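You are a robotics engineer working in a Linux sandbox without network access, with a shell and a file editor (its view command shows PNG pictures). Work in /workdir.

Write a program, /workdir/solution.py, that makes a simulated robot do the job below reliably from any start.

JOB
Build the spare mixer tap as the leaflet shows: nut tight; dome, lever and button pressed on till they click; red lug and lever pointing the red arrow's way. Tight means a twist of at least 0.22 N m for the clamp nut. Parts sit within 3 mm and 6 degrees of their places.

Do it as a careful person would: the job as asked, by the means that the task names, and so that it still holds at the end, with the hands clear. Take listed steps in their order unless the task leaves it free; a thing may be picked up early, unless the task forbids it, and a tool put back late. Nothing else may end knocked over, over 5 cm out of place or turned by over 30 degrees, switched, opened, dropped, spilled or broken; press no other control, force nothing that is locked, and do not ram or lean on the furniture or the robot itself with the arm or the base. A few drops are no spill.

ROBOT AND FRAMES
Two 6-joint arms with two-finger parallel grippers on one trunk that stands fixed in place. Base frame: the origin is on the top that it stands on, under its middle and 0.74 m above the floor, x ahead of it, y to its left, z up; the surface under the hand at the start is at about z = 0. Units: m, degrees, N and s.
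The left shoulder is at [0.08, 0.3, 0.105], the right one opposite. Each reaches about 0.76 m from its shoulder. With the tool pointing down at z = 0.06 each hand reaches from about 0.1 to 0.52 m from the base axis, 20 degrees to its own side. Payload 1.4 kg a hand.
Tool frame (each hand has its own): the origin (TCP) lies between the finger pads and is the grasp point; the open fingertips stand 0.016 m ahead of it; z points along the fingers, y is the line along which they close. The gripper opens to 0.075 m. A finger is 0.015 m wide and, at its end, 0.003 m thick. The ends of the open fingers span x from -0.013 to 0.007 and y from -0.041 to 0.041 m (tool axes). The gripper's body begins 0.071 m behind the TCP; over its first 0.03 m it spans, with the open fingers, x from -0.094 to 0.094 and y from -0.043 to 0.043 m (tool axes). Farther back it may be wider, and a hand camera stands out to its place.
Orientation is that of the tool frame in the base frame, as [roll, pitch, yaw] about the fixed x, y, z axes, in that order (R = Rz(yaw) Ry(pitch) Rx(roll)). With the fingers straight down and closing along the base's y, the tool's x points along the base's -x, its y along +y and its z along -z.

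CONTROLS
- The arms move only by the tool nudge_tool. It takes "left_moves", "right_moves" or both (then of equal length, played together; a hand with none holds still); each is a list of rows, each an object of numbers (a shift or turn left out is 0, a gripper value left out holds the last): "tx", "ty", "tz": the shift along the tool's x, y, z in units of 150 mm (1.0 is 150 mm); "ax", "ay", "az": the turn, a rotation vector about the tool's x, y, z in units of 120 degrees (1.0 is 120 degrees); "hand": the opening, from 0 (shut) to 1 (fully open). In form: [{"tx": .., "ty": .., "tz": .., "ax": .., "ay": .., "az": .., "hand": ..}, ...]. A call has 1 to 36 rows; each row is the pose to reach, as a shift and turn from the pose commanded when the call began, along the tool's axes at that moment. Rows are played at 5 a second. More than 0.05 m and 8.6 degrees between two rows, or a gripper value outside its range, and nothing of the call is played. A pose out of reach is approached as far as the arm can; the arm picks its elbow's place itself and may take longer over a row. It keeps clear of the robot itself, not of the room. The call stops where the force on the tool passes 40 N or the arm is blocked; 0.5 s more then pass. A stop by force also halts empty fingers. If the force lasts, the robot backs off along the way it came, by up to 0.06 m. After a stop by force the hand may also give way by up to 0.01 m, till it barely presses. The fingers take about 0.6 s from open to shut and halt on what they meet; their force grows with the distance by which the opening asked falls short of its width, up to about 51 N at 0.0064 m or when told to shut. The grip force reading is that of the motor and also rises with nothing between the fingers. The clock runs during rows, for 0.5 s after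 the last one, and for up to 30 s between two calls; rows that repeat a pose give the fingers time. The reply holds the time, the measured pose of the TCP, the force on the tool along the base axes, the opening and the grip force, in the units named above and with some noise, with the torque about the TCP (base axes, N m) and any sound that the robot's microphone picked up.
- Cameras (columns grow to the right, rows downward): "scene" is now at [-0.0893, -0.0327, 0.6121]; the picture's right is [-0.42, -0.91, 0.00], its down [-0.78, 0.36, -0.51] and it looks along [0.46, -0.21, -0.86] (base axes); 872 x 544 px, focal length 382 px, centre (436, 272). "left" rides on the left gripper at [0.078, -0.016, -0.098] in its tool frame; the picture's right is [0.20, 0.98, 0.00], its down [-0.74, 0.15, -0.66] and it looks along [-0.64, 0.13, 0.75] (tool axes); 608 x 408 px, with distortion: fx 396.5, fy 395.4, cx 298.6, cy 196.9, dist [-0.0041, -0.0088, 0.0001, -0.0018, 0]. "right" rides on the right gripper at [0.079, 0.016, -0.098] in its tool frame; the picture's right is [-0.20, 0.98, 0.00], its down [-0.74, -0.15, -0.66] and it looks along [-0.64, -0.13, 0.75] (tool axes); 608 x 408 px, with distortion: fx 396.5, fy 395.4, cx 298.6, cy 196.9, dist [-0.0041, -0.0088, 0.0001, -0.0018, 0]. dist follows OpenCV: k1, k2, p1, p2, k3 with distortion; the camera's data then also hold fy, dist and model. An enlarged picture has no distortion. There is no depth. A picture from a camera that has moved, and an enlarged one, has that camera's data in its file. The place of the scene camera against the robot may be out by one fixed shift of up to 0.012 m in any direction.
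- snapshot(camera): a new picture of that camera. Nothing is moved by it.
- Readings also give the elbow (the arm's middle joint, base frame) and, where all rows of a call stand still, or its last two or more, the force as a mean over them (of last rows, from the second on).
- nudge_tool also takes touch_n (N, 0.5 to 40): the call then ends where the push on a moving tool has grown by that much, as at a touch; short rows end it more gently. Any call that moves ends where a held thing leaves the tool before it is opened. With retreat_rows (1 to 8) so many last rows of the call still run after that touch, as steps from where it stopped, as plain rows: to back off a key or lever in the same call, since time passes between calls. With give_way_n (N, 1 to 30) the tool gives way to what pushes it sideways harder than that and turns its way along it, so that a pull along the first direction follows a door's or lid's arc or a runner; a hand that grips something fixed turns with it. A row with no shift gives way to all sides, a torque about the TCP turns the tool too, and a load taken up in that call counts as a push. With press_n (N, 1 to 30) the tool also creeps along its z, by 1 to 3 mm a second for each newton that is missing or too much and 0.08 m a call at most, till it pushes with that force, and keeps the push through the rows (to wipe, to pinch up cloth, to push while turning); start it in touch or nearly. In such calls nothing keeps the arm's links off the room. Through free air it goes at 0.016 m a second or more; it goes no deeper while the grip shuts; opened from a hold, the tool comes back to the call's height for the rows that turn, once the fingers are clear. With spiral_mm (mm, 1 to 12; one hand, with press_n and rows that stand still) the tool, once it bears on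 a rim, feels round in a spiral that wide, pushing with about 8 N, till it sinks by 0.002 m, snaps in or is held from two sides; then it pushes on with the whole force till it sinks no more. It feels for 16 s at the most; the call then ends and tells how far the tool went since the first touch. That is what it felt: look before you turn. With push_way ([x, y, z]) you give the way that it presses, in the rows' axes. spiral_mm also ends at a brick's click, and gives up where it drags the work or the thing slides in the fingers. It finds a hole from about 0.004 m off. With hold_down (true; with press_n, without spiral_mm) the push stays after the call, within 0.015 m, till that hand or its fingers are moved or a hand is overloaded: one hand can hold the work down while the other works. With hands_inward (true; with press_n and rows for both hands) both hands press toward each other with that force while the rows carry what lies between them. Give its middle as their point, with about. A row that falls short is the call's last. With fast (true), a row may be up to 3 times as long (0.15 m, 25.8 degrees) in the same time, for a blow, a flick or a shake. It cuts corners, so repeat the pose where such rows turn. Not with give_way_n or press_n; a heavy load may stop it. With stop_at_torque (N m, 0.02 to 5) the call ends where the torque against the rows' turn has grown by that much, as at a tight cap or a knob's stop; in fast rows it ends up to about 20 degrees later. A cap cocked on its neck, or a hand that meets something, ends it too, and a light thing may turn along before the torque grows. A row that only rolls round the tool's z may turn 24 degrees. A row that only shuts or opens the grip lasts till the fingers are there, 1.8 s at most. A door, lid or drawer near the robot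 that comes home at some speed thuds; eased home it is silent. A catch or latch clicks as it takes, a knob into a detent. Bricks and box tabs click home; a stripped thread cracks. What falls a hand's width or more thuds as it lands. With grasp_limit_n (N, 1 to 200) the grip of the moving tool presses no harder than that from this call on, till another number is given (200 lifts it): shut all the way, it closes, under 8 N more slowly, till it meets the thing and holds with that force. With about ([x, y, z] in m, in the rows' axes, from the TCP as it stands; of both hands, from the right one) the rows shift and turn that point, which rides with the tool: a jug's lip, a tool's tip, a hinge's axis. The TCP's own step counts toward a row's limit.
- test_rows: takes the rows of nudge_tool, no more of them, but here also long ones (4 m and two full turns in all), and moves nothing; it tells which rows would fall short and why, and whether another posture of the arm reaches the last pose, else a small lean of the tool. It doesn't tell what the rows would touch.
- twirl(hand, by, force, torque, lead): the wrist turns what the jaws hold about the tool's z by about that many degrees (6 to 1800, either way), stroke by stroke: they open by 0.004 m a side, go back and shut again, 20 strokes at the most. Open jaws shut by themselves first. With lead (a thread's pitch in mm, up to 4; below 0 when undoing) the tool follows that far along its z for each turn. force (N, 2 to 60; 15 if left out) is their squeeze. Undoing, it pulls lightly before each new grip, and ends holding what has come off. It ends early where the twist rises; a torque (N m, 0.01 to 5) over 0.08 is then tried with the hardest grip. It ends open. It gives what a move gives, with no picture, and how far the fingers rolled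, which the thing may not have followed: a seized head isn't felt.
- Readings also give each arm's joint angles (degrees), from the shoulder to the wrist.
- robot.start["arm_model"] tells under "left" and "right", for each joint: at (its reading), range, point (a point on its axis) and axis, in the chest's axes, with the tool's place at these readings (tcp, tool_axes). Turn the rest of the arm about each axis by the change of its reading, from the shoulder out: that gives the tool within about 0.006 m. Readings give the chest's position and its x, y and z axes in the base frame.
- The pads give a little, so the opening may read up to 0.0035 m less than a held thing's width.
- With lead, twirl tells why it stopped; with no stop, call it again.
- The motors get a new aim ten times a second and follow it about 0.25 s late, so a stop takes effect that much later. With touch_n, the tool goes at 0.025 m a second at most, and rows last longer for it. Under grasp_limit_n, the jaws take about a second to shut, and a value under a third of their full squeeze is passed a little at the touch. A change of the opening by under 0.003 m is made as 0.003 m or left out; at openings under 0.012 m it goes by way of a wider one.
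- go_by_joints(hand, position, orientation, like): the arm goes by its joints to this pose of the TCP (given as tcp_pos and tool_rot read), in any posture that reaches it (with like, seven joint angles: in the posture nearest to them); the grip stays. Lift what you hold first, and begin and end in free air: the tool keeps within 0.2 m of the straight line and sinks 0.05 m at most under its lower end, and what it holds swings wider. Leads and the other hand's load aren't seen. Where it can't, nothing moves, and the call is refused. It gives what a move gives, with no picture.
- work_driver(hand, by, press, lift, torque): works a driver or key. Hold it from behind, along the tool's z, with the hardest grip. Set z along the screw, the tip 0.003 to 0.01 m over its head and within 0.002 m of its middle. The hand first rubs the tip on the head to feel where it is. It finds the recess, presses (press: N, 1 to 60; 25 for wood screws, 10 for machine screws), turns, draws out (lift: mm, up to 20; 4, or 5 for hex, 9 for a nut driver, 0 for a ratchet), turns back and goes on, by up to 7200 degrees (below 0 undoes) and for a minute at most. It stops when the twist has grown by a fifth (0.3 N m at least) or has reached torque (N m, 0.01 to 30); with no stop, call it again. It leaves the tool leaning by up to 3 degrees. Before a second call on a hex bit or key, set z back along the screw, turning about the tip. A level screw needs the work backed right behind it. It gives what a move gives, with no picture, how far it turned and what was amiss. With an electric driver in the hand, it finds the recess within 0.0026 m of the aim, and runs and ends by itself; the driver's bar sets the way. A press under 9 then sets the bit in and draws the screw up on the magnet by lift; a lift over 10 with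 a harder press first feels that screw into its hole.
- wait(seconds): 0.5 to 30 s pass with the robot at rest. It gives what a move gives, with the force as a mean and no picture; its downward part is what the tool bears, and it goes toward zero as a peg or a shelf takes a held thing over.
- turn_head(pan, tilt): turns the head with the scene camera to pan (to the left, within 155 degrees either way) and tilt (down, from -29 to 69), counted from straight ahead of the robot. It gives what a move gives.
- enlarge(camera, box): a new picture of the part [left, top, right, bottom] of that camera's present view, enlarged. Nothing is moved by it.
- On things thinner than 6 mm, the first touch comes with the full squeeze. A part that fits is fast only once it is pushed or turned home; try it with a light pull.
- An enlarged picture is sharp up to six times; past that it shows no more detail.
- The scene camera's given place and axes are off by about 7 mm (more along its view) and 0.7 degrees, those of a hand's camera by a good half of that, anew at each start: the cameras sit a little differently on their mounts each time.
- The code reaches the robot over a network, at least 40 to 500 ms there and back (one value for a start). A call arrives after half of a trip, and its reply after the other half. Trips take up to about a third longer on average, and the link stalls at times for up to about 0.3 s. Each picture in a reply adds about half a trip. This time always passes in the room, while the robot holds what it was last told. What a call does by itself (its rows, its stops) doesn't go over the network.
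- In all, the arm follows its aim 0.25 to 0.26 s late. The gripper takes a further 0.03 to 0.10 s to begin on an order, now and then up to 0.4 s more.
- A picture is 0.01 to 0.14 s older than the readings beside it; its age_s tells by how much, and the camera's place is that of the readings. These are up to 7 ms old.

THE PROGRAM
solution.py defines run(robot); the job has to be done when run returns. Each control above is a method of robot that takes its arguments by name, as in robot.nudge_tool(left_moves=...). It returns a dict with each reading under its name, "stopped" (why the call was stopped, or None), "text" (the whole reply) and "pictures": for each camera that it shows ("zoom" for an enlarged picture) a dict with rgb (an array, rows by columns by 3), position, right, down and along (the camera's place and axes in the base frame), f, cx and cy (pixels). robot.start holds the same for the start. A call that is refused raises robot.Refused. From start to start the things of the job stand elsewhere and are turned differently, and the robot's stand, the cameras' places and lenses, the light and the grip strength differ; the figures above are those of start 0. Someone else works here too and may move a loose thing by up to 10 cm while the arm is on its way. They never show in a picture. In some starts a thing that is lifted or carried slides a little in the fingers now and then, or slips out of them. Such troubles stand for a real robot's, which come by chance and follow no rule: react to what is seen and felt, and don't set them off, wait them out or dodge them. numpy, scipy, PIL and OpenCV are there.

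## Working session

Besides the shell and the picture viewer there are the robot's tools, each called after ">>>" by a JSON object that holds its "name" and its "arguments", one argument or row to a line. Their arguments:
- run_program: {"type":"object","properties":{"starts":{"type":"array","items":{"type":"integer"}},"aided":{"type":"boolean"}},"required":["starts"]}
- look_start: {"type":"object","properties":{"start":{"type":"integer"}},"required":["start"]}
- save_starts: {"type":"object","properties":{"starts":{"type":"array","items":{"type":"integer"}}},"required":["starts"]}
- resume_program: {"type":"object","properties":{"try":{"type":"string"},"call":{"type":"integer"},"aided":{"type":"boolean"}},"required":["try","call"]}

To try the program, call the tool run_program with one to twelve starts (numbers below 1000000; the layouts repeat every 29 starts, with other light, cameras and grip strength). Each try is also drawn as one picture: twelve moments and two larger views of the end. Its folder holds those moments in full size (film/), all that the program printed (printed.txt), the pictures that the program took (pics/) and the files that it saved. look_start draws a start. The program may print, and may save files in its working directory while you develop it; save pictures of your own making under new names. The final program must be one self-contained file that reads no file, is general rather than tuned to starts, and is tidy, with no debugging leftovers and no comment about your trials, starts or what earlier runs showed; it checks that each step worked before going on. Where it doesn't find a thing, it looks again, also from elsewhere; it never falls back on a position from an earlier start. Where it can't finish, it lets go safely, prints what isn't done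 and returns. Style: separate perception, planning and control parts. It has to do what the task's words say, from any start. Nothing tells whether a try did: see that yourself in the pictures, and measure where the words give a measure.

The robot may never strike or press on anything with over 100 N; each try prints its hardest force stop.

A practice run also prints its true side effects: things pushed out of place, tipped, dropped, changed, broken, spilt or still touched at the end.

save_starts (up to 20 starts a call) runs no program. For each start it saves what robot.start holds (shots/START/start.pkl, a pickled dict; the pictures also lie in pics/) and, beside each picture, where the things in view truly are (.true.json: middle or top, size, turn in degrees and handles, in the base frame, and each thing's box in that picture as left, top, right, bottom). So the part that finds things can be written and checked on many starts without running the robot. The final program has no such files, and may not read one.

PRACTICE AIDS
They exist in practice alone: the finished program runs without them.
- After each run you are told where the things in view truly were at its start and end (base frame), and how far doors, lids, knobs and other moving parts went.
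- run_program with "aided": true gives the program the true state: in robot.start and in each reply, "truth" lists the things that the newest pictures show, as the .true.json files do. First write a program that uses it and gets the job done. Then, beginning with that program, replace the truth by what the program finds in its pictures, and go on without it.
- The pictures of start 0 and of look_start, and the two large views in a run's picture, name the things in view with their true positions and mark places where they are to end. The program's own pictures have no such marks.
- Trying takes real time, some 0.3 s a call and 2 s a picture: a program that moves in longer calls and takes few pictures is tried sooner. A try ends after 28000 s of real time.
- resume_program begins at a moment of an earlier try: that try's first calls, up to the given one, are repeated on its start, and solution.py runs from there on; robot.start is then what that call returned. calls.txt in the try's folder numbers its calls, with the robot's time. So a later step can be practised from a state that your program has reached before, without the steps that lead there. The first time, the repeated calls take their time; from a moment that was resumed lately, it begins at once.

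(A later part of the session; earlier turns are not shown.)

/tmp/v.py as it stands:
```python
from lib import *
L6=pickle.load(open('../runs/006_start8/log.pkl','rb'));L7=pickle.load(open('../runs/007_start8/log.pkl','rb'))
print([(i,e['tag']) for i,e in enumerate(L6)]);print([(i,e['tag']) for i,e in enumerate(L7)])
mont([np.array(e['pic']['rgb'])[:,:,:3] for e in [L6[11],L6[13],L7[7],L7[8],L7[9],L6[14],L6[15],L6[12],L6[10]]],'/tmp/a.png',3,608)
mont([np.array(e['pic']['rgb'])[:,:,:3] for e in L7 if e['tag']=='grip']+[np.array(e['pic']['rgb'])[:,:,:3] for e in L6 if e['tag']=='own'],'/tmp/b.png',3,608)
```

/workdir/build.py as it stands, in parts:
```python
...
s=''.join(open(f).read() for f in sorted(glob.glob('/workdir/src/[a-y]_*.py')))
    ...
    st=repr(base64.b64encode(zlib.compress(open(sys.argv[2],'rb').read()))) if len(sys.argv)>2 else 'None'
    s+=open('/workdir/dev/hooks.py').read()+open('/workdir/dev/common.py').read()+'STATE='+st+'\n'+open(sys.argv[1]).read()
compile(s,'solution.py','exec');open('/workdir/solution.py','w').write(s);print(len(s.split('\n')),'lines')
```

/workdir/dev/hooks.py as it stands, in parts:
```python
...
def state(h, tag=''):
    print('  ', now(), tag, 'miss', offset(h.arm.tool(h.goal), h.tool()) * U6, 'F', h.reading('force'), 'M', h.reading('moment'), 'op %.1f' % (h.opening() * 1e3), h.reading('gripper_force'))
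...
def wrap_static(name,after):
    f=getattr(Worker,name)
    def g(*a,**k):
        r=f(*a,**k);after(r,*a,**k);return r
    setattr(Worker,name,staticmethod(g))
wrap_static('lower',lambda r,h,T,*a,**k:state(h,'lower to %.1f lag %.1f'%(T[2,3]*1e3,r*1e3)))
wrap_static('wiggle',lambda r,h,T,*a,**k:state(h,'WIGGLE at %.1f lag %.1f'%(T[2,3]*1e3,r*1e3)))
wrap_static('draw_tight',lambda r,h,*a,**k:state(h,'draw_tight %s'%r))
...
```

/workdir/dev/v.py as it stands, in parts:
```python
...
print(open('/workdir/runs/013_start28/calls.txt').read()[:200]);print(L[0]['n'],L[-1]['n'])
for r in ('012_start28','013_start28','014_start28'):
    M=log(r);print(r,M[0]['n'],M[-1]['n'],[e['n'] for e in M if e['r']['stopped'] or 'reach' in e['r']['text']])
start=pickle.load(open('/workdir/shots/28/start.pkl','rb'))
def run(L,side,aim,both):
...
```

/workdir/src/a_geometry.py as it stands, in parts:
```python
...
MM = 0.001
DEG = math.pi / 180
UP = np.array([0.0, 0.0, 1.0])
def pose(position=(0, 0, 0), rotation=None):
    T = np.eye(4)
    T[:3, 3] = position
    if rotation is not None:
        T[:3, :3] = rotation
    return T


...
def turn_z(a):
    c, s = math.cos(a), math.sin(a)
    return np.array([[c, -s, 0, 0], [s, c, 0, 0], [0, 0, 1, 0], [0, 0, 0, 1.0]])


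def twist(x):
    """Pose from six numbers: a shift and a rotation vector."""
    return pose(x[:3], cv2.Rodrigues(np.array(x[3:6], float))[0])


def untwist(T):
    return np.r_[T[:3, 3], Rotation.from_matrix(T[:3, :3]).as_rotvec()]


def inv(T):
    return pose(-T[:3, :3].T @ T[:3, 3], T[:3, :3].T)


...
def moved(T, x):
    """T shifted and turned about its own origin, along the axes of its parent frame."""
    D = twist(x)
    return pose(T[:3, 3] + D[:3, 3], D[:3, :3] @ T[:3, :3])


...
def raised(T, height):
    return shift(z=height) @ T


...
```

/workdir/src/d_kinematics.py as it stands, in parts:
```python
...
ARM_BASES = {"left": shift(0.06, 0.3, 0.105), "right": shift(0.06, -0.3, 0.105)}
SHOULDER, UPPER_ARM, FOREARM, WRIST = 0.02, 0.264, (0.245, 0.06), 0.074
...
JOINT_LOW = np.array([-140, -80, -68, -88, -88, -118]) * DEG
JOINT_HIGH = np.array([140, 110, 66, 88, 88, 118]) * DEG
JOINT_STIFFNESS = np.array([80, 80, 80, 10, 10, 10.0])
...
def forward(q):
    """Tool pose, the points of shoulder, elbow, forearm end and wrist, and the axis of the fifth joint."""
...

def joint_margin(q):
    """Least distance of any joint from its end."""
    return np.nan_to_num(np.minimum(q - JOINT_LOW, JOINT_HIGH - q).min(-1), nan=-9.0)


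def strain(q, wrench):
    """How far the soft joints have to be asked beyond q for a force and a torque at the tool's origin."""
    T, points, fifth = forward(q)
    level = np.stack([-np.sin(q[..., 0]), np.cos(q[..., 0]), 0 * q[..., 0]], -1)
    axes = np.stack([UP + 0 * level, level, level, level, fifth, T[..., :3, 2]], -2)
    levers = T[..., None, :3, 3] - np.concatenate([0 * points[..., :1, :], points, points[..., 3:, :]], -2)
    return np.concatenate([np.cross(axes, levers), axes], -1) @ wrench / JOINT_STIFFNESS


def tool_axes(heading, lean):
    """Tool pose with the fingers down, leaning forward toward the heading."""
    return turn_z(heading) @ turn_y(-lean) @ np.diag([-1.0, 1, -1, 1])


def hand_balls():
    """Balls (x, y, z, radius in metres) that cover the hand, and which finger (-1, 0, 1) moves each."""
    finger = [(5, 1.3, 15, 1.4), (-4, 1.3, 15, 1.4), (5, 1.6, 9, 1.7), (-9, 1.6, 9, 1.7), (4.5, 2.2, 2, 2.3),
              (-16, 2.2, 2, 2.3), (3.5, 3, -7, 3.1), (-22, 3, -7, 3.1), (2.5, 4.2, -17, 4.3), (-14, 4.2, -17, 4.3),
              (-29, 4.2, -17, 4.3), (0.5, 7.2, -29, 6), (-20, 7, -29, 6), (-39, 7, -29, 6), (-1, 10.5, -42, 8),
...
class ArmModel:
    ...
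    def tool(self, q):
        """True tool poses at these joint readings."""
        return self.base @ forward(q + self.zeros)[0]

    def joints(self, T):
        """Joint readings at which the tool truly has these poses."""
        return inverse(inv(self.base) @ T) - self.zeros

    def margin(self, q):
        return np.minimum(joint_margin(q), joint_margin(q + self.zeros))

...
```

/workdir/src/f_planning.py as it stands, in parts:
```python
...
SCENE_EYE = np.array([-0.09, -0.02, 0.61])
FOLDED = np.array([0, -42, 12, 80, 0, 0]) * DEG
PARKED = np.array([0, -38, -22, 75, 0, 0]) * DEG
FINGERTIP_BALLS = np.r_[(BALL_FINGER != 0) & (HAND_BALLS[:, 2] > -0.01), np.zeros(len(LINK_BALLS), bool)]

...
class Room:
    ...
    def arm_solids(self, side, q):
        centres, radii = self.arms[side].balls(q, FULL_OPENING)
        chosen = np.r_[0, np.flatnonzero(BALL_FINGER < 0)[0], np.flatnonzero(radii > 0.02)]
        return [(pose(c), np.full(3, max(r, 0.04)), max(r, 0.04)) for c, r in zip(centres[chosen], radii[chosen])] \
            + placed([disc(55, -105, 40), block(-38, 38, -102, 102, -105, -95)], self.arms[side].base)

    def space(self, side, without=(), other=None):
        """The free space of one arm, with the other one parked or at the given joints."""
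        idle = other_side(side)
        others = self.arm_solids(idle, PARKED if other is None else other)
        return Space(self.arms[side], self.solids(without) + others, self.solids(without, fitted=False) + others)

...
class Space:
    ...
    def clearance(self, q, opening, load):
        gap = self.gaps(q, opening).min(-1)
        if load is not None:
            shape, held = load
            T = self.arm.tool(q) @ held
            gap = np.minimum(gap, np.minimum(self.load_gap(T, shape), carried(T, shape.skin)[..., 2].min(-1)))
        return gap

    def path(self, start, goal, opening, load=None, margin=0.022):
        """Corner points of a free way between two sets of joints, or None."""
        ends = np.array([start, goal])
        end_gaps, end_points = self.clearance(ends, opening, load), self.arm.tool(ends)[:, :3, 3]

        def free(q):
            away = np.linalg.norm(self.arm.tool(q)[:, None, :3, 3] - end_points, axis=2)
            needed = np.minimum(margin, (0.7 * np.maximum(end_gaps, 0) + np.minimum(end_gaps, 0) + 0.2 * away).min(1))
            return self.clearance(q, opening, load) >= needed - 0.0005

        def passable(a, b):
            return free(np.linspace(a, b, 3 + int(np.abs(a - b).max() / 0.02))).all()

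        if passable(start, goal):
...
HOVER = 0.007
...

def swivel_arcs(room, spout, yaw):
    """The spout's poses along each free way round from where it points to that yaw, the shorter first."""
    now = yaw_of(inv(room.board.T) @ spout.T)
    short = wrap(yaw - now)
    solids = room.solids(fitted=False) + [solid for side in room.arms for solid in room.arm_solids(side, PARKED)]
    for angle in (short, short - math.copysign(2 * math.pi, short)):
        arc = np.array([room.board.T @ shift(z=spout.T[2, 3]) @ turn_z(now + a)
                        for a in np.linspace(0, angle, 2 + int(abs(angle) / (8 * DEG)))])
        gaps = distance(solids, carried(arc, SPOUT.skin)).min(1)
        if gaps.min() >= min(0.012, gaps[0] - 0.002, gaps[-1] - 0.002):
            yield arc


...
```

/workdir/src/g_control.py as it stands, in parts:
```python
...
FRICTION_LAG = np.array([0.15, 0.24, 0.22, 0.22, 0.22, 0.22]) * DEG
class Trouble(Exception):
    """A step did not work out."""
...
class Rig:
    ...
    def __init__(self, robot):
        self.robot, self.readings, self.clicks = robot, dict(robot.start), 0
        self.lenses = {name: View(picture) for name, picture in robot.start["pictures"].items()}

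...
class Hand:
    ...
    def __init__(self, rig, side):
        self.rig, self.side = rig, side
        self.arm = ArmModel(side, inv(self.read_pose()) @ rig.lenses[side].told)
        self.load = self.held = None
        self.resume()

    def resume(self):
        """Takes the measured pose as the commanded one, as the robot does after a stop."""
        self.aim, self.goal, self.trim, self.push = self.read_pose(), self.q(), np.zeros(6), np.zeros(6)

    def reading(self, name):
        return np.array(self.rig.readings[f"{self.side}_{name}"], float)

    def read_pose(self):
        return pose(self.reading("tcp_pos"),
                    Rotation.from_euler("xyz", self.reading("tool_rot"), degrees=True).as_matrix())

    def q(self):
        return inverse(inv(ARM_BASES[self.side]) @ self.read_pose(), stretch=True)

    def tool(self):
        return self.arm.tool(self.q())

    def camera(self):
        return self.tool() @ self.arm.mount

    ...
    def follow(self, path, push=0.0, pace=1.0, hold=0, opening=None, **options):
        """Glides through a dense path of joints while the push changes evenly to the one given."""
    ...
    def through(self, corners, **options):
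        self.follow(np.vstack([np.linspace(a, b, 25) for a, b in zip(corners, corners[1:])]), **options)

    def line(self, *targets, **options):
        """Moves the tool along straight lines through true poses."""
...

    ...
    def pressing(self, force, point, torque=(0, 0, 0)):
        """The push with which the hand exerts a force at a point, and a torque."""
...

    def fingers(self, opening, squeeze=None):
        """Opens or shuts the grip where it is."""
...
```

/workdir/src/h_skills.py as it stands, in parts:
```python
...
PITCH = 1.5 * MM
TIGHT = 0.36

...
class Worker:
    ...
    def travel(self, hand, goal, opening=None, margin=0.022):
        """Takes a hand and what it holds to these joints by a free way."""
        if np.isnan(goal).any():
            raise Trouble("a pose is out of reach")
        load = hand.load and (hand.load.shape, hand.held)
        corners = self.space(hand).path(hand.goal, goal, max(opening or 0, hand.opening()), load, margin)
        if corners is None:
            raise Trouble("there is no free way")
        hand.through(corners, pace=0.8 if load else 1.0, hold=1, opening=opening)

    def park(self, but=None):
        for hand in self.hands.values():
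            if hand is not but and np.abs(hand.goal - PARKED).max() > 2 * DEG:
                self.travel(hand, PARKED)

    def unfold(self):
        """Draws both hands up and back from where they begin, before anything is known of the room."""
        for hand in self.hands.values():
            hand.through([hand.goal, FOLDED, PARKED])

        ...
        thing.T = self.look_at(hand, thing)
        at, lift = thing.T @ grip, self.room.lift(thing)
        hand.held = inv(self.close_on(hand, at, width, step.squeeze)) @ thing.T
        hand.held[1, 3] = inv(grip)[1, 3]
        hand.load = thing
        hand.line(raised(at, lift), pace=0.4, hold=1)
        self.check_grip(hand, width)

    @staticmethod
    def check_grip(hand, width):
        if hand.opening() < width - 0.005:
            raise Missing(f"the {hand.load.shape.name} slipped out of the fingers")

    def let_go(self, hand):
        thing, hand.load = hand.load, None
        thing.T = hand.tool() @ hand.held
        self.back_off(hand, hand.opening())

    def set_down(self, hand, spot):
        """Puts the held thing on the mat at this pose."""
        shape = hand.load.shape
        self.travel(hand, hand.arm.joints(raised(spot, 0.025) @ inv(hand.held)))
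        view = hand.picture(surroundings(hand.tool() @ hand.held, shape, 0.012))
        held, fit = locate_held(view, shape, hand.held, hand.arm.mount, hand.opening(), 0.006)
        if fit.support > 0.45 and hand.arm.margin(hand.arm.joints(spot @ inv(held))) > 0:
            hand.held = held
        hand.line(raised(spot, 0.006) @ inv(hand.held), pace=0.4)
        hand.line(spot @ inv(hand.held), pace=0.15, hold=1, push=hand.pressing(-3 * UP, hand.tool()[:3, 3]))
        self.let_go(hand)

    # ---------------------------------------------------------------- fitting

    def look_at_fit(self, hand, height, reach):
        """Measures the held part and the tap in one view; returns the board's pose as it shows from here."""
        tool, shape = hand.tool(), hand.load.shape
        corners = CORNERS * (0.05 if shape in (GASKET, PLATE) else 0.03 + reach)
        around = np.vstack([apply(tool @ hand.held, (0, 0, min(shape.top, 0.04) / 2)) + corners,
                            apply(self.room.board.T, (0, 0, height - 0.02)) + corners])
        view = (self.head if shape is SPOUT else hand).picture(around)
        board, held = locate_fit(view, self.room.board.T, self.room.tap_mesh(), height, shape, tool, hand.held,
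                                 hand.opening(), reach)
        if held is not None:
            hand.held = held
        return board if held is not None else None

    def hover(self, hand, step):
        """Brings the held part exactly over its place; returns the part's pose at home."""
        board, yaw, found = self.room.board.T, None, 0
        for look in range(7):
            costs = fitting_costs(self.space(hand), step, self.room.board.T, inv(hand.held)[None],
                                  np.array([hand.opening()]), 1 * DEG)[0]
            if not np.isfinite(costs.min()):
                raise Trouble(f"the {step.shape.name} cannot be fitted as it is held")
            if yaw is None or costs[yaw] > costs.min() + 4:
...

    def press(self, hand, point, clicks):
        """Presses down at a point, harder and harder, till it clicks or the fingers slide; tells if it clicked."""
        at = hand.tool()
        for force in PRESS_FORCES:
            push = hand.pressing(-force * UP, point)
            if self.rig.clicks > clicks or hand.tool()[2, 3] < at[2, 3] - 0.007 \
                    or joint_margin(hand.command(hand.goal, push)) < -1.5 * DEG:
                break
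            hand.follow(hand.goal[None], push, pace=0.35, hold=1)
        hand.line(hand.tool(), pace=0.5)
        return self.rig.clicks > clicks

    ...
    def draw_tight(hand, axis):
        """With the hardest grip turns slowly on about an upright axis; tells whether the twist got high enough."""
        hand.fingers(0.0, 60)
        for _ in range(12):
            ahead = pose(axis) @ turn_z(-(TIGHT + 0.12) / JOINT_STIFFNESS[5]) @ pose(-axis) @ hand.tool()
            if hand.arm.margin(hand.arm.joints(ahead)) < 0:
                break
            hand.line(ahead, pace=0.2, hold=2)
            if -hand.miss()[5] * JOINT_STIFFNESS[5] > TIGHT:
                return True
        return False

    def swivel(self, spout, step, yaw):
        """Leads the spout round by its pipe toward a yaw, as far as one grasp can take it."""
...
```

```bash
cd /workdir/dev; sed -i "s/('012_start28','013_start28','014_start28')/('013_start28','014_start28')/; s/^start=pickle/L=L+[e for e in log('013_start28') if e['n']<=284]+log('014_start28')\nstart=pickle/" v.py; python v.py | tail -n +13
```

```text
013_start28 177 393 [330]
014_start28 285 380 [323]
left
1 [ 1.26 -0.07  0.13  0.05 -0.88  1.24] [ 25. -42.  12.  80.   0.  -0.]
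9 [ 0.    0.06  0.03 -0.03 -0.22  0.24] [-24.   0.   4.  82.  -5.  62.]
11 [-0.44 -0.04  0.31 -0.32  0.27 -0.3 ] [-72. -38.  49.  47.  32. -63.]
13 [ 0.   -0.12  0.4  -0.54  0.12  0.03] [  7. -19.  39.  53. -42.  31.]
15 [ 0.19 -0.09 -0.02  0.08 -0.27  0.3 ] [-31.   4.   7.  75.  -7. 109.]
17 [ 0.02  0.16 -0.3   0.26  0.25  0.5 ] [ 10.   8.  16.  73. -44. 110.]
19 [ 0.2  -0.01 -0.05 -0.14  0.07 -0.04] [ 25. -42.  12.  80.  -0.   0.]
35 [-0.11  0.18 -0.25  0.3   0.16 -0.1 ] [ 41. -27.  47.  55. -23.  57.]
42 [ 0.21  0.29 -0.38  0.66 -0.2   0.54] [-26.  -4.  11.  68. -25.  59.]
48 [-0.05  0.06  0.01  0.31 -0.12 -0.04] [-27.  -2.  31.  47. -25.  58.]
54 [ 0.08  0.33 -0.13 -0.26  0.1   0.11] [ 51.  -6.  32.  53. -25.  68.]
62 [-0.02  0.57  0.33  0.52  0.48 -0.08] [-26.  -4.  11.  68. -25.  59.]
74 [-0.24  0.07  0.34  0.92  0.37  0.08] [-27.  -3.  30.  47. -25.  58.]
80 [-0.13 -0.44  0.14 -0.16 -0.07 -0.08] [-20.  18.   9.  40. -17.  33.]
88 [-0.02  0.03  0.04  0.17 -0.24  0.41] [-31.  -4.  11.  63. -21.  44.]
101 [ 0.03 -0.29 -0.03  0.82 -0.01 -0.15] [-31.  -3.  28.  45. -21.  43.]
107 [ 0.17 -0.14 -0.04 -0.22 -0.27  0.23] [ 25. -42.  12.  80.   0.  -0.]
208 [-0.07 -0.08  0.06 -0.08  0.06  0.07] [-87.  -1.  21.  59.  10. -56.]
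216 [ 0.31 -0.13  0.67 -0.43  0.29  0.07] [-35.   5.  -7.  81. -15.  51.]
249 [-0.02  0.26 -0.76  0.25 -0.1  -0.28] [-54.  46. -35.  51.   1.  -8.]
257 [ 0.42  0.31  0.07  0.57 -0.19  0.58] [-35.  -7.   8.  62.  -4.   2.]
286 [-0.06 -0.07  0.28 -0.43 -0.05  0.21] [-38.   6.  -7.  84.  11. -70.]
291 [ 0.27 -0.32 -0.42 -0.3   0.51  0.05] [-36.   4.   6.  71. -16.  55.]
293 [-0.14  0.08 -0.04 -0.02  0.16 -0.08] [-36.   5.   4.  74.  11. -68.]
295 [ 0.11 -0.46 -0.52 -0.38  0.49 -0.15] [-36.   4.   6.  71. -16.  55.]
297 [-0.09  0.11 -0.02 -0.11  0.01  0.33] [-36.   5.   4.  74.  11. -68.]
299 [ 0.31 -0.54 -0.41 -0.37  0.59  0.03] [-36.   4.   6.  71. -16.  55.]
301 [-0.19  0.06  0.04 -0.17  0.    0.14] [-36.   5.   4.  73.  11. -68.]
303 [ 0.04 -0.58 -0.4  -0.42  0.76 -0.15] [-36.   4.   6.  70. -16.  55.]
305 [-0.14 -0.17  0.25 -0.42 -0.09  0.04] [-36.   5.   5.  73.  11. -68.]
307 [ 0.1  -0.36 -0.62 -0.    0.73  0.11] [-36.   4.   6.  70. -16.  55.]
309 [-0.2  -0.16  0.42 -0.34  0.    0.13] [-36.   5.   5.  73.  11. -68.]
311 [ 0.32 -0.26 -0.57 -0.18  0.62  0.21] [-36.   4.   6.  70. -16.  55.]
313 [-0.08 -0.03  0.22 -0.4   0.05  0.18] [-36.   5.   5.  73.  11. -68.]
315 [ 0.15 -0.48 -0.38 -0.51  0.62 -0.13] [-36.   4.   7.  70. -16.  55.]
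317 [-0.07 -0.04  0.15 -0.21  0.1   0.07] [-36.   5.   5.  73.  11. -68.]
319 [ 0.18 -0.52 -0.48 -0.29  0.44  0.1 ] [-36.   4.   7.  70. -16.  55.]
321 [-0.09 -0.09  0.09 -0.19 -0.05  0.26] [-36.   5.   5.  73.  11. -68.]
352 [357.73  -0.12   0.39  -0.58  -2.85  -0.79] [-180.  -21.  -19.  206.   -0.  180.]
right
2 [-0.01 -0.16  0.38 -0.32 -0.32 -0.06] [-25. -42.  12.  80.   0.  -0.]
24 [ 0.19 -0.22  0.04  0.19 -0.06 -0.  ] [ 44.  27. -31.  84.  18. -33.]
26 [-0.02  0.29 -0.03 -0.26  0.02 -0.17] [ 78.  -6.  25.  40. -28.  22.]
28 [-0.12  0.41 -1.25  0.75 -0.08 -0.15] [ 72.  40. -44.  81. -21.  81.]
30 [-0.1   0.14 -0.01 -0.15 -0.14  0.1 ] [ 30.  10.  13.  52.  40. -97.]
34 [-0.23  0.23  0.16 -0.39  0.28 -0.13] [-25. -42.  12.  80.  -0.   0.]
109 [-0.29 -0.13  0.2  -0.25  0.44 -0.61] [ 18.  12. -10.  73. -10.  66.]
112 [-0.04 -0.09  0.2  -0.2  -0.01  0.1 ] [-24.  12.  12.  54.  44. -93.]
115 [-0.26  0.18 -0.09  0.13  0.43 -0.17] [ 16. -26.  41.  32.  -1. -19.]
118 [ 0.09 -0.22  0.05 -0.14  0.05 -0.23] [ 35.  34. -33.  75. -36. 109.]
121 [-0.03  0.21 -0.04  0.33 -0.16 -0.17] [  6.  13. -16.  77.  17. -64.]
124 [ 0.07  0.05 -0.01 -0.05  0.18 -0.19] [ 28.   5.  20.   7. -39.  17.]
125 [ 0.07 -0.21  0.    0.77 -0.24  0.79] [ 35.  13.  50. -44. -72.  70.]
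132 [-0.12  1.44  1.1   2.86  0.29 -1.28] [ 26.   8.  43. -44. -64.  62.]
135 [-0.01  1.09  1.13  4.71  0.11 -0.75] [ 31.  18.   2. -25.  12.  51.]
136 [ 0.11  1.32  0.19  1.89 -0.93 -0.99] [ 40.  48. -38.  -0.  75.  35.]
177 [-0.08  0.19 -0.15  0.2   0.17 -0.39] [30. 10. 14. 36. 23. 62.]
178 [-0.51 -0.15  0.27 -0.5   0.03 -0.18] [ 24. -24.  48.  69. -25.  97.]
184 [ 0.03 -0.02  0.22 -0.11  0.13 -0.07] [ 42.   8.  -2.  70. -12.  37.]
185 [ 0.16  0.49 -1.22  0.46 -0.13  0.18] [ 59.  38. -44.  70.   1.  -3.]
207 [ 0.94  0.43  0.14 -0.26 -0.87  0.66] [-25. -42.  12.  80.  -0.   0.]
285 [-10.71   0.42  -0.42   0.31  11.34  -3.1 ] [  0. -38. -22.  75.  -0.   0.]
353 [ 0.15  0.22  0.22 -0.08 -0.02 -0.44] [  9. -25.  52.  34.  -5.   8.]
361 [ 0.53 -0.73  1.76 -0.67  0.08 -0.24] [ 59.  35. -46.  71.   2.  -3.]
377 [ 0.3  -1.97 -0.37 -1.19 -0.12 -0.11] [ 59.  31. -26.  57.   2.  -2.]
379 [ 0.44 -2.44  0.4  -1.73 -0.36 -0.16] [ 59.  31. -26.  57.   2.  -2.]
```

```bash
cd /workdir; cat > dev/ed.py <<'EOF'
def sub(f,a,b):
    f='/workdir/'+f;s=open(f).read();assert s.count(a)==1,(f,a,s.count(a));open(f,'w').write(s.replace(a,b))
def between(f,a,b,new):
    f='/workdir/'+f;s=open(f).read();assert s.count(a)==1,(f,a,s.count(a));i=s.index(a);j=s.index(b,i+1) if b else len(s);open(f,'w').write(s[:i]+new+s[j:])
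EOF
cd dev; python - <<'EOF'
from ed import *
f='src/d_kinematics.py'
between(f,'def joint_margin','def tool_axes','''def joint_margin(q):
    """Least distance of any joint from its end, or of the wrist from where the first joint would lose its say."""
    upper, fore, pitch = q[..., 1], q[..., 1:3].sum(-1), q[..., 1:4].sum(-1)
    out = SHOULDER + UPPER_ARM * np.sin(upper) + FOREARM[0] * np.cos(fore) + FOREARM[1] * np.sin(fore) \\
        + WRIST * np.cos(pitch)
    return np.nan_to_num(np.minimum(np.minimum(q - JOINT_LOW, JOINT_HIGH - q).min(-1), (out - 0.05) / 0.25), nan=-9.0)


def jacobian(q, point):
    """For each joint, the shift of a point that rides on the tool and the tool's turn (6 x 6)."""
    T, points, fifth = forward(q)
    level = np.stack([-np.sin(q[..., 0]), np.cos(q[..., 0]), 0 * q[..., 0]], -1)
    axes = np.stack([UP + 0 * level, level, level, level, fifth, T[..., :3, 2]], -2)
    levers = point[..., None, :] - np.concatenate([0 * points[..., :1, :], points, points[..., 3:, :]], -2)
    return np.concatenate([np.cross(axes, levers), axes], -1)


def strain(q, wrench):
    """How far the soft joints have to be asked beyond q for a force and a torque at the tool's origin."""
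    return jacobian(q, forward(q)[0][..., :3, 3]) @ wrench / JOINT_STIFFNESS


''')
f='src/f_planning.py'
between(f,'FOLDED =','FINGERTIP_BALLS =','''FOLDED = np.array([0, -30, 15, 70, 0, 0]) * DEG
PARKED = {"left": np.array([20, -40, 14, 15, 0, 0]) * DEG, "right": np.array([-20, -40, 14, 15, 0, 0]) * DEG}
''')
sub(f,'PARKED if other is None','PARKED[idle] if other is None')
sub(f,'room.arm_solids(side, PARKED)','room.arm_solids(side, PARKED[side])')
sub(f,'''            return self.clearance(q, opening, load) >= needed - 0.0005
''','''            return (self.clearance(q, opening, load) >= needed - 0.0005) & (self.arm.margin(q) >= least)
''')
sub(f,'''self.arm.tool(ends)[:, :3, 3]
''','''self.arm.tool(ends)[:, :3, 3]
        least = min(0, self.arm.margin(ends).min()) - 1e-6
''')
f='src/g_control.py'
sub(f,'''        self.robot, self.readings, self.clicks = robot, dict(robot.start), 0
''','''        self.robot, self.readings, self.clicks, self.hands = robot, dict(robot.start), 0, []
''')
sub(f,'''        self.load = self.held = None
        self.resume()
''','''        self.load = self.held = None
        self.resume()
        rig.hands.append(self)
''')
sub(f,'''np.zeros(6), np.zeros(6)

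    def reading''','''np.zeros(6), np.zeros(6)
        self.doubt = 2 * self.scatter()

    def scatter(self):
        """Covariance of the pose at which friction lets the tool come to rest."""
        J = jacobian(self.goal, np.zeros(3)) * FRICTION_LAG[:, None]
        return J.T @ J + np.diag([0.4 * MM] * 3 + [0.001] * 3) ** 2

    def check_aim(self):
        """The commanded pose is known only as a sum of rows; each miss in free air corrects it a little."""
        base, scatter = ARM_BASES[self.side], self.scatter()
        gain = self.doubt @ np.linalg.inv(self.doubt + scatter)
        miss = untwist(forward(self.q())[0] @ inv(forward(self.goal)[0]))
        self.aim = base @ twist(gain @ miss) @ inv(base) @ self.aim
        self.doubt += 0.04 * scatter - gain @ self.doubt

    def reading''')
sub(f,'''            self.resume()
            raise Stopped''','''            for hand in self.rig.hands:
                hand.resume()
            raise Stopped''')
sub(f,'''in zip(corners, corners[1:])]), **options)
''','''in zip(corners, corners[1:])]), hold=1, **options)
        self.check_aim()
''')
f='src/h_skills.py'
sub(f,'pace=0.8 if load else 1.0, hold=1, opening=opening','pace=0.8 if load else 1.0, opening=opening')
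sub(f,'''np.abs(hand.goal - PARKED).max() > 2 * DEG:
                self.travel(hand, PARKED)''','''np.abs(hand.goal - PARKED[hand.side]).max() > 3 * DEG:
                self.travel(hand, PARKED[hand.side])''')
sub(f,'FOLDED, PARKED]','FOLDED, PARKED[hand.side]]')
sub(f,'TIGHT = 0.36','TIGHT = 0.34')
sub(f,'''        hand.line(raised(spot, 0.006) @ inv(hand.held), pace=0.4)
        hand.line(spot @ inv(hand.held), pace=0.15, hold=1, push=hand.pressing(-3 * UP, hand.tool()[:3, 3]))
''','''        self.lower(hand, spot)
        self.bear_down(hand, spot, 3.0)
''')
between(f,'''    @staticmethod
    def lower''','    def press(self','''    @staticmethod
    def lower(hand, T):
        """Lowers the held part toward the pose T; tells by how much it stays above it."""
        hand.line(T @ inv(hand.held), pace=0.25, hold=1)
        return (hand.tool() @ hand.held)[2, 3] - T[2, 3]

    @staticmethod
    def bear_down(hand, T, force, radius=0.0, swing=0.0):
        """Pushes the held part straight down from where it sticks above the pose T, and feels round for the
        way in if a radius is given; tells by how much it stays above T."""
        at = raised(T, max(0.0, (hand.tool() @ hand.held)[2, 3] - T[2, 3]))
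        hand.line(at @ inv(hand.held), pace=0.25, hold=1, push=hand.pressing(-force * UP, at[:3, 3]))
        if radius:
            a = np.linspace(0, 4 * math.pi, 49)
            sizes = np.minimum(1, np.minimum(a, a[::-1]) / 2.5)
            poses = [moved(at, size * np.array([radius * math.cos(b), radius * math.sin(b), 0, 0, 0, swing * math.sin(b)]))
                     for b, size in zip(a, sizes)]
            hand.follow(hand.arm.joints(np.array(poses) @ inv(hand.held)), hand.push, pace=0.1, hold=1)
        return (hand.tool() @ hand.held)[2, 3] - T[2, 3]

    def slide_on(self, hand, step, home):
        """Leads the held part over each narrow place down to its home; where it jams it is lifted off again."""
        swing = step.keyed * (2.5 if step.shape.radius > 0.1 else 7) * DEG
        for height in (*step.stages, step.home):
            T, last = raised(home, height - step.home), height == step.home
            allowed = 0.004 if step.crown or not last else 0.0025
            lag = self.lower(hand, T)
            remedies = [(3.0,), (2.5, 0.004, swing), (6.0,), (5.0, 0.004, swing)]
            while lag > allowed and remedies:
                before, lag = lag, self.bear_down(hand, T, *remedies[0])
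                if lag > before - 0.0015:
                    remedies.pop(0)
            if lag > allowed:
                self.lower(hand, raised(home, step.entry + HOVER - step.home))
                raise Trouble(f"the {step.shape.name} did not slide on")
        self.bear_down(hand, home, 2.5)

''')
between(f,'''        hand.fingers(0.0, 60)
        for _ in range(12):''','    def swivel','''        hand.fingers(0.0, 60)
        start, best = hand.tool(), 0.0
        for angle in np.arange(3, 40, 2) * DEG:
            ahead = pose(axis) @ turn_z(-angle) @ pose(-axis) @ start
            if hand.arm.margin(hand.arm.joints(ahead)) < 0 or best > TIGHT or (angle > 12 * DEG and best < 0.12):
                break
            hand.line(ahead, pace=0.2, hold=2)
            best = max(best, min(hand.reading("moment")[2], (hand.miss()[5] * -1 - 0.7 * DEG) * JOINT_STIFFNESS[5]))
        return best > TIGHT

''')
sub(f,'(hand.miss()[5] * -1 - 0.7 * DEG)','-(hand.miss()[5] + 0.7 * DEG)')
f='dev/hooks.py'
sub(f,"wrap_static('wiggle',lambda r,h,T,*a,**k:state(h,'WIGGLE at %.1f lag %.1f'%(T[2,3]*1e3,r*1e3)))","wrap_static('bear_down',lambda r,h,T,*a,**k:state(h,'bear %s at %.1f lag %.1f'%(np.array(a),T[2,3]*1e3,r*1e3)))\nwrap_method(Hand,'through',lambda r,h,*a,**k:state(h,'travel'))")
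EOF
cd ..; sed -i '/^def ramp/,/^Worker.draw_tight/d' dev/exp6.py; python build.py dev/exp6.py runs/013_start28/state_284_nuton.pkl
```

```text
2007 lines
```

>>> {"name": "resume_program", "arguments": {
  "try": "013_start28",
  "call": 284,
  "aided": true
}}

```text
start 28: the program ran to its end; ended at 573 s after 85 calls; force stops 0; side effects: mixer lever is still touched; picture: runs/015_start28/film.png
truly, at the start (base frame, m): mixer tap body middle [0.308, 0.118, 0.064], turned -88.0 degrees; deck gasket middle [0.264, 0.379, 0.016], turned -19.0 degrees; deck plate middle [0.294, 0.466, 0.02], turned -19.0 degrees; bearing ring middle [0.449, 0.122, 0.004], turned -176.0 degrees; swivel spout middle [0.511, -0.219, 0.077], turned -21.0 degrees; bearing ring middle [0.222, -0.285, 0.004], turned 108.0 degrees; tap cartridge middle [0.091, 0.009, 0.026], turned -30.0 degrees; clamp nut middle [0.392, -0.14, 0.009], turned 124.0 degrees; dome cover middle [0.318, -0.276, 0.013], turned 69.0 degrees; steel lever middle [0.279, -0.365, 0.017], turned 81.0 degrees; lever button middle [0.466, -0.062, 0.005], turned -25.0 degrees; spout stand middle [0.513, -0.213, 0.029], turned -111.0 degrees; plate rest middle [0.279, 0.423, 0.007], turned -109.0 degrees; leaflet middle [0.595, 0.16, 0.133], turned -88.0 degrees
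truly, at the end (base frame, m): mixer tap body middle [0.308, 0.118, 0.064], turned -88.0 degrees; deck gasket middle [0.309, 0.119, 0.043], turned -88.0 degrees; deck plate middle [0.307, 0.119, 0.051], turned -88.0 degrees; bearing ring middle [0.308, 0.118, 0.06], turned 166.0 degrees; swivel spout middle [0.371, 0.178, 0.125], turned 133.0 degrees; bearing ring middle [0.308, 0.118, 0.11], turned -117.0 degrees; tap cartridge middle [0.306, 0.119, 0.131], turned -91.0 degrees; clamp nut middle [0.308, 0.118, 0.126], turned 116.0 degrees; dome cover middle [0.308, 0.118, 0.127], turned 132.0 degrees; steel lever middle [0.277, -0.364, 0.04], turned 81.0 degrees; lever button middle [0.466, -0.062, 0.005], turned -25.0 degrees; spout stand middle [0.512, -0.213, 0.029], turned -110.0 degrees
.3] M [0.   0.02 0.01] op 49.7 50.0
[346 535s] held 0.75 265 [-0.   -0.01  0.02  0.03  0.04  0.16]
[346 535s] tap [-0.74  0.66  1.34  0.09 -0.02  0.01] True
   [347 538s] lower to 139.3 lag -3.6 miss [-0.96 -0.05 -3.56 -0.57  0.49  0.31] F [1.2 1.6 0.4] M [-0.02 -0.03  0.01] op 49.7 49.8
   [348 539s] lower to 127.3 lag -2.8 miss [-1.1   0.12 -2.81 -0.56  0.29  0.31] F [ 1.5 -0.4 -0.1] M [-0.05  0.05  0.  ] op 49.7 50.2
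   [349 541s] lower to 115.8 lag 0.7 miss [-0.55  0.3   0.77 -0.42  0.12  0.27] F [0.5 0.8 3.1] M [-0.02 -0.01 -0.01] op 49.7 49.8
   [350 542s] bear [2.5] at 115.8 lag 0.2 miss [-1.05  0.07 -0.5  -0.14 -0.22  0.27] F [0.7 0.1 2.7] M [-0.03  0.03  0.  ] op 49.7 49.7
   truth dome cover [0.308, 0.119, 0.129] 132.0 0 [0.116, 0.142] {}
   [352 545s] push 9 miss [-1.44 -0.57 -2.09 -0.54 -0.11  0.32] F [-0.1 -0.8  7.3] M [0.03 0.07 0.04] op 49.7 49.8
   [353 546s] push 14 miss [-2.02 -2.01 -3.45 -0.86  0.15  0.26] F [-0.3  0.3 11.2] M [0.04 0.05 0.  ] op 49.7 50.5
   [354 548s] push 18 miss [-2.42 -2.65 -4.65 -0.86  0.15  0.36] F [-0.3  0.  17.2] M [0.04 0.02 0.01] op 49.7 49.7
  [355 549.5] None heard: snap
   [355 550s] push 22 miss [-2.69 -3.51 -7.21 -1.31  0.58  0.35] F [-0.4  0.5 19.4] M [0.05 0.   0.05] op 49.7 50.1
   [358 554s] fingers miss [-0.    0.09 -0.2   0.13  0.03 -0.05] F [-0.1  0.  -0.2] M [ 0.   -0.02 -0.02] op 65.7 0.0
   truth dome cover [0.308, 0.118, 0.127] 132.0 0 [0.115, 0.14] {}
   [361 560s] travel miss [ 0.22 -1.14  0.38  0.04 -0.12 -0.29] F [0.1 0.5 0.1] M [0.01 0.02 0.  ] op 65.7 0.2
== lever right 2.5542685281901822 True 147
   [363 565s] travel miss [ 0.67  0.78  0.65  0.   -0.04  0.25] F [ 0.7  0.2 -0.3] M [-0.02  0.02  0.01] op 51.6 0.0
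[364 565s] locate 0.77 275 [ 3.86 -2.72  0.89 -0.26  0.12  1.22]
   [366 568s] settled miss [ 0.43  0.17 -0.03  0.16  0.06  0.02] F [-1.   1.  -0.6] M [ 0.02 -0.01 -0.01] op 51.6 0.1
   [367 569s] settled miss [0.11 0.85 0.27 0.15 0.06 0.12] F [-1.  -0.3  0.4] M [ 0.    0.   -0.02] op 51.6 0.0
   [368 571s] fingers miss [ 0.03 -0.14 -0.32  0.11 -0.08 -0.1 ] F [0.9 0.1 1.7] M [-0.02  0.05  0.03] op 35.2 49.4
Traceback (most recent call last):
  File "solution.py", line 1955, in dev_main
    try: body(w)
         ~~~~^^^
  File "solution.py", line 1997, in body
    home=w.hover(h,step);save_state(w,'hover')
  File "solution.py", line 1715, in hover
    raise Trouble(f"the {step.shape.name} cannot be fitted as it is held")
<run_path>.Trouble: the lever cannot be fitted as it is held
```

```bash
cd /workdir; cut -c1-170 runs/015_start28/printed.txt | sed -n '26,52p'
```

```text
   [318 476s] fingers miss [ 0.63  2.11 -3.78  0.93  0.49  0.24] F [0.1 0.8 0.6] M [ 0.03 -0.01  0.03] op 55.4 0.1
   [320 482s] fingers miss [ 0.93  0.92  0.71  0.24 -0.02  0.18] F [ 1.1 -0.1  0.6] M [-0.01 -0.02  0.03] op 43.2 33.2
   [321 488s] push 3 miss [ 2.    1.76  0.01  0.41 -0.06  0.32] F [-2.9  1.2  0.3] M [-0.01 -0.38  0.03] op 43.2 32.9
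   [322 489s] fingers miss [ 0.22  1.28 -1.8   0.32  0.34 -0.1 ] F [ 0.3 -0.2 -0.5] M [0.01 0.01 0.02] op 55.1 0.0
   [324 496s] fingers miss [0.72 1.33 0.95 0.32 0.04 0.1 ] F [-0.3  0.  -0.9] M [-0.06 -0.05  0.01] op 43.4 30.8
  [325 500.4] stopped in row 16 (left hand): the torque grew by the amount asked; the commanded pose is now the measured one stopped in row 16 (left hand): the torque gre
   [326 502s] fingers miss [-0.29 -0.19 -0.1   0.    0.   -0.1 ] F [ 0.4 -0.3  0.7] M [ 0.    0.08 -0.03] op 43.2 49.0
   [330 509s] draw_tight True miss [-0.66 -0.03  0.09 -0.2  -0.02  3.66] F [1.3 0.2 0.5] M [-0.07  0.36  0.37] op 43.2 49.0
   [332 511s] fingers miss [ 0.19  0.2   0.   -0.   -0.01  0.2 ] F [0.5 0.2 0.4] M [ 0.01  0.   -0.02] op 59.2 0.0
   truth clamp nut [0.308, 0.118, 0.126] 116.0 0 [0.117, 0.135] {}
== dome right 0.4257594633050037 False 434
   [335 518s] travel miss [-3.59  0.8  -1.75 -0.    0.33  0.61] F [0.1 0.  0.9] M [0.   0.02 0.  ] op 59.2 0.1
   [336 522s] travel miss [-0.62  0.42 -0.38 -0.04  0.19 -0.2 ] F [ 0.8  0.3 -0.2] M [-0.02  0.   -0.02] op 64.4 0.1
[337 522s] locate 0.71 255 [ 1.19 -2.46  2.52 -0.47 -0.13  0.  ]
   [339 525s] settled miss [ 0.14 -0.79  0.24 -0.15  0.02  0.15] F [-0.6  0.3 -0.3] M [-0.02  0.05 -0.04] op 64.4 0.2
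   [340 526s] settled miss [ 0.02 -0.44 -0.34 -0.15  0.12  0.15] F [0. 0. 0.] M [-0.05  0.01  0.  ] op 64.4 0.1
   [341 527s] fingers miss [-0.08 -0.15 -0.44 -0.16  0.12  0.15] F [0.3 0.4 1. ] M [0.   0.06 0.02] op 49.7 50.2
   [343 533s] travel miss [-0.68 -1.36 -1.   -0.31  0.12  0.25] F [ 0.1 -2.  -0.6] M [-0.02 -0.01  0.01] op 49.7 49.9
[344 533s] held 0.77 270 [-0.07 -0.33  0.63  0.02  0.17 -0.1 ]
[344 533s] tap [-1.06  0.45  1.77 -0.01  0.06  0.09] True
   [345 535s] settled miss [-0.36  0.03 -2.88 -0.4   0.22  0.33] F [0.6 0.8 0.3] M [0.   0.02 0.01] op 49.7 50.0
[346 535s] held 0.75 265 [-0.   -0.01  0.02  0.03  0.04  0.16]
[346 535s] tap [-0.74  0.66  1.34  0.09 -0.02  0.01] True
   [347 538s] lower to 139.3 lag -3.6 miss [-0.96 -0.05 -3.56 -0.57  0.49  0.31] F [1.2 1.6 0.4] M [-0.02 -0.03  0.01] op 49.7 49.8
   [348 539s] lower to 127.3 lag -2.8 miss [-1.1   0.12 -2.81 -0.56  0.29  0.31] F [ 1.5 -0.4 -0.1] M [-0.05  0.05  0.  ] op 49.7 50.2
   [349 541s] lower to 115.8 lag 0.7 miss [-0.55  0.3   0.77 -0.42  0.12  0.27] F [0.5 0.8 3.1] M [-0.02 -0.01 -0.01] op 49.7 49.8
   [350 542s] bear [2.5] at 115.8 lag 0.2 miss [-1.05  0.07 -0.5  -0.14 -0.22  0.27] F [0.7 0.1 2.7] M [-0.03  0.03  0.  ] op 49.7 49.7
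```

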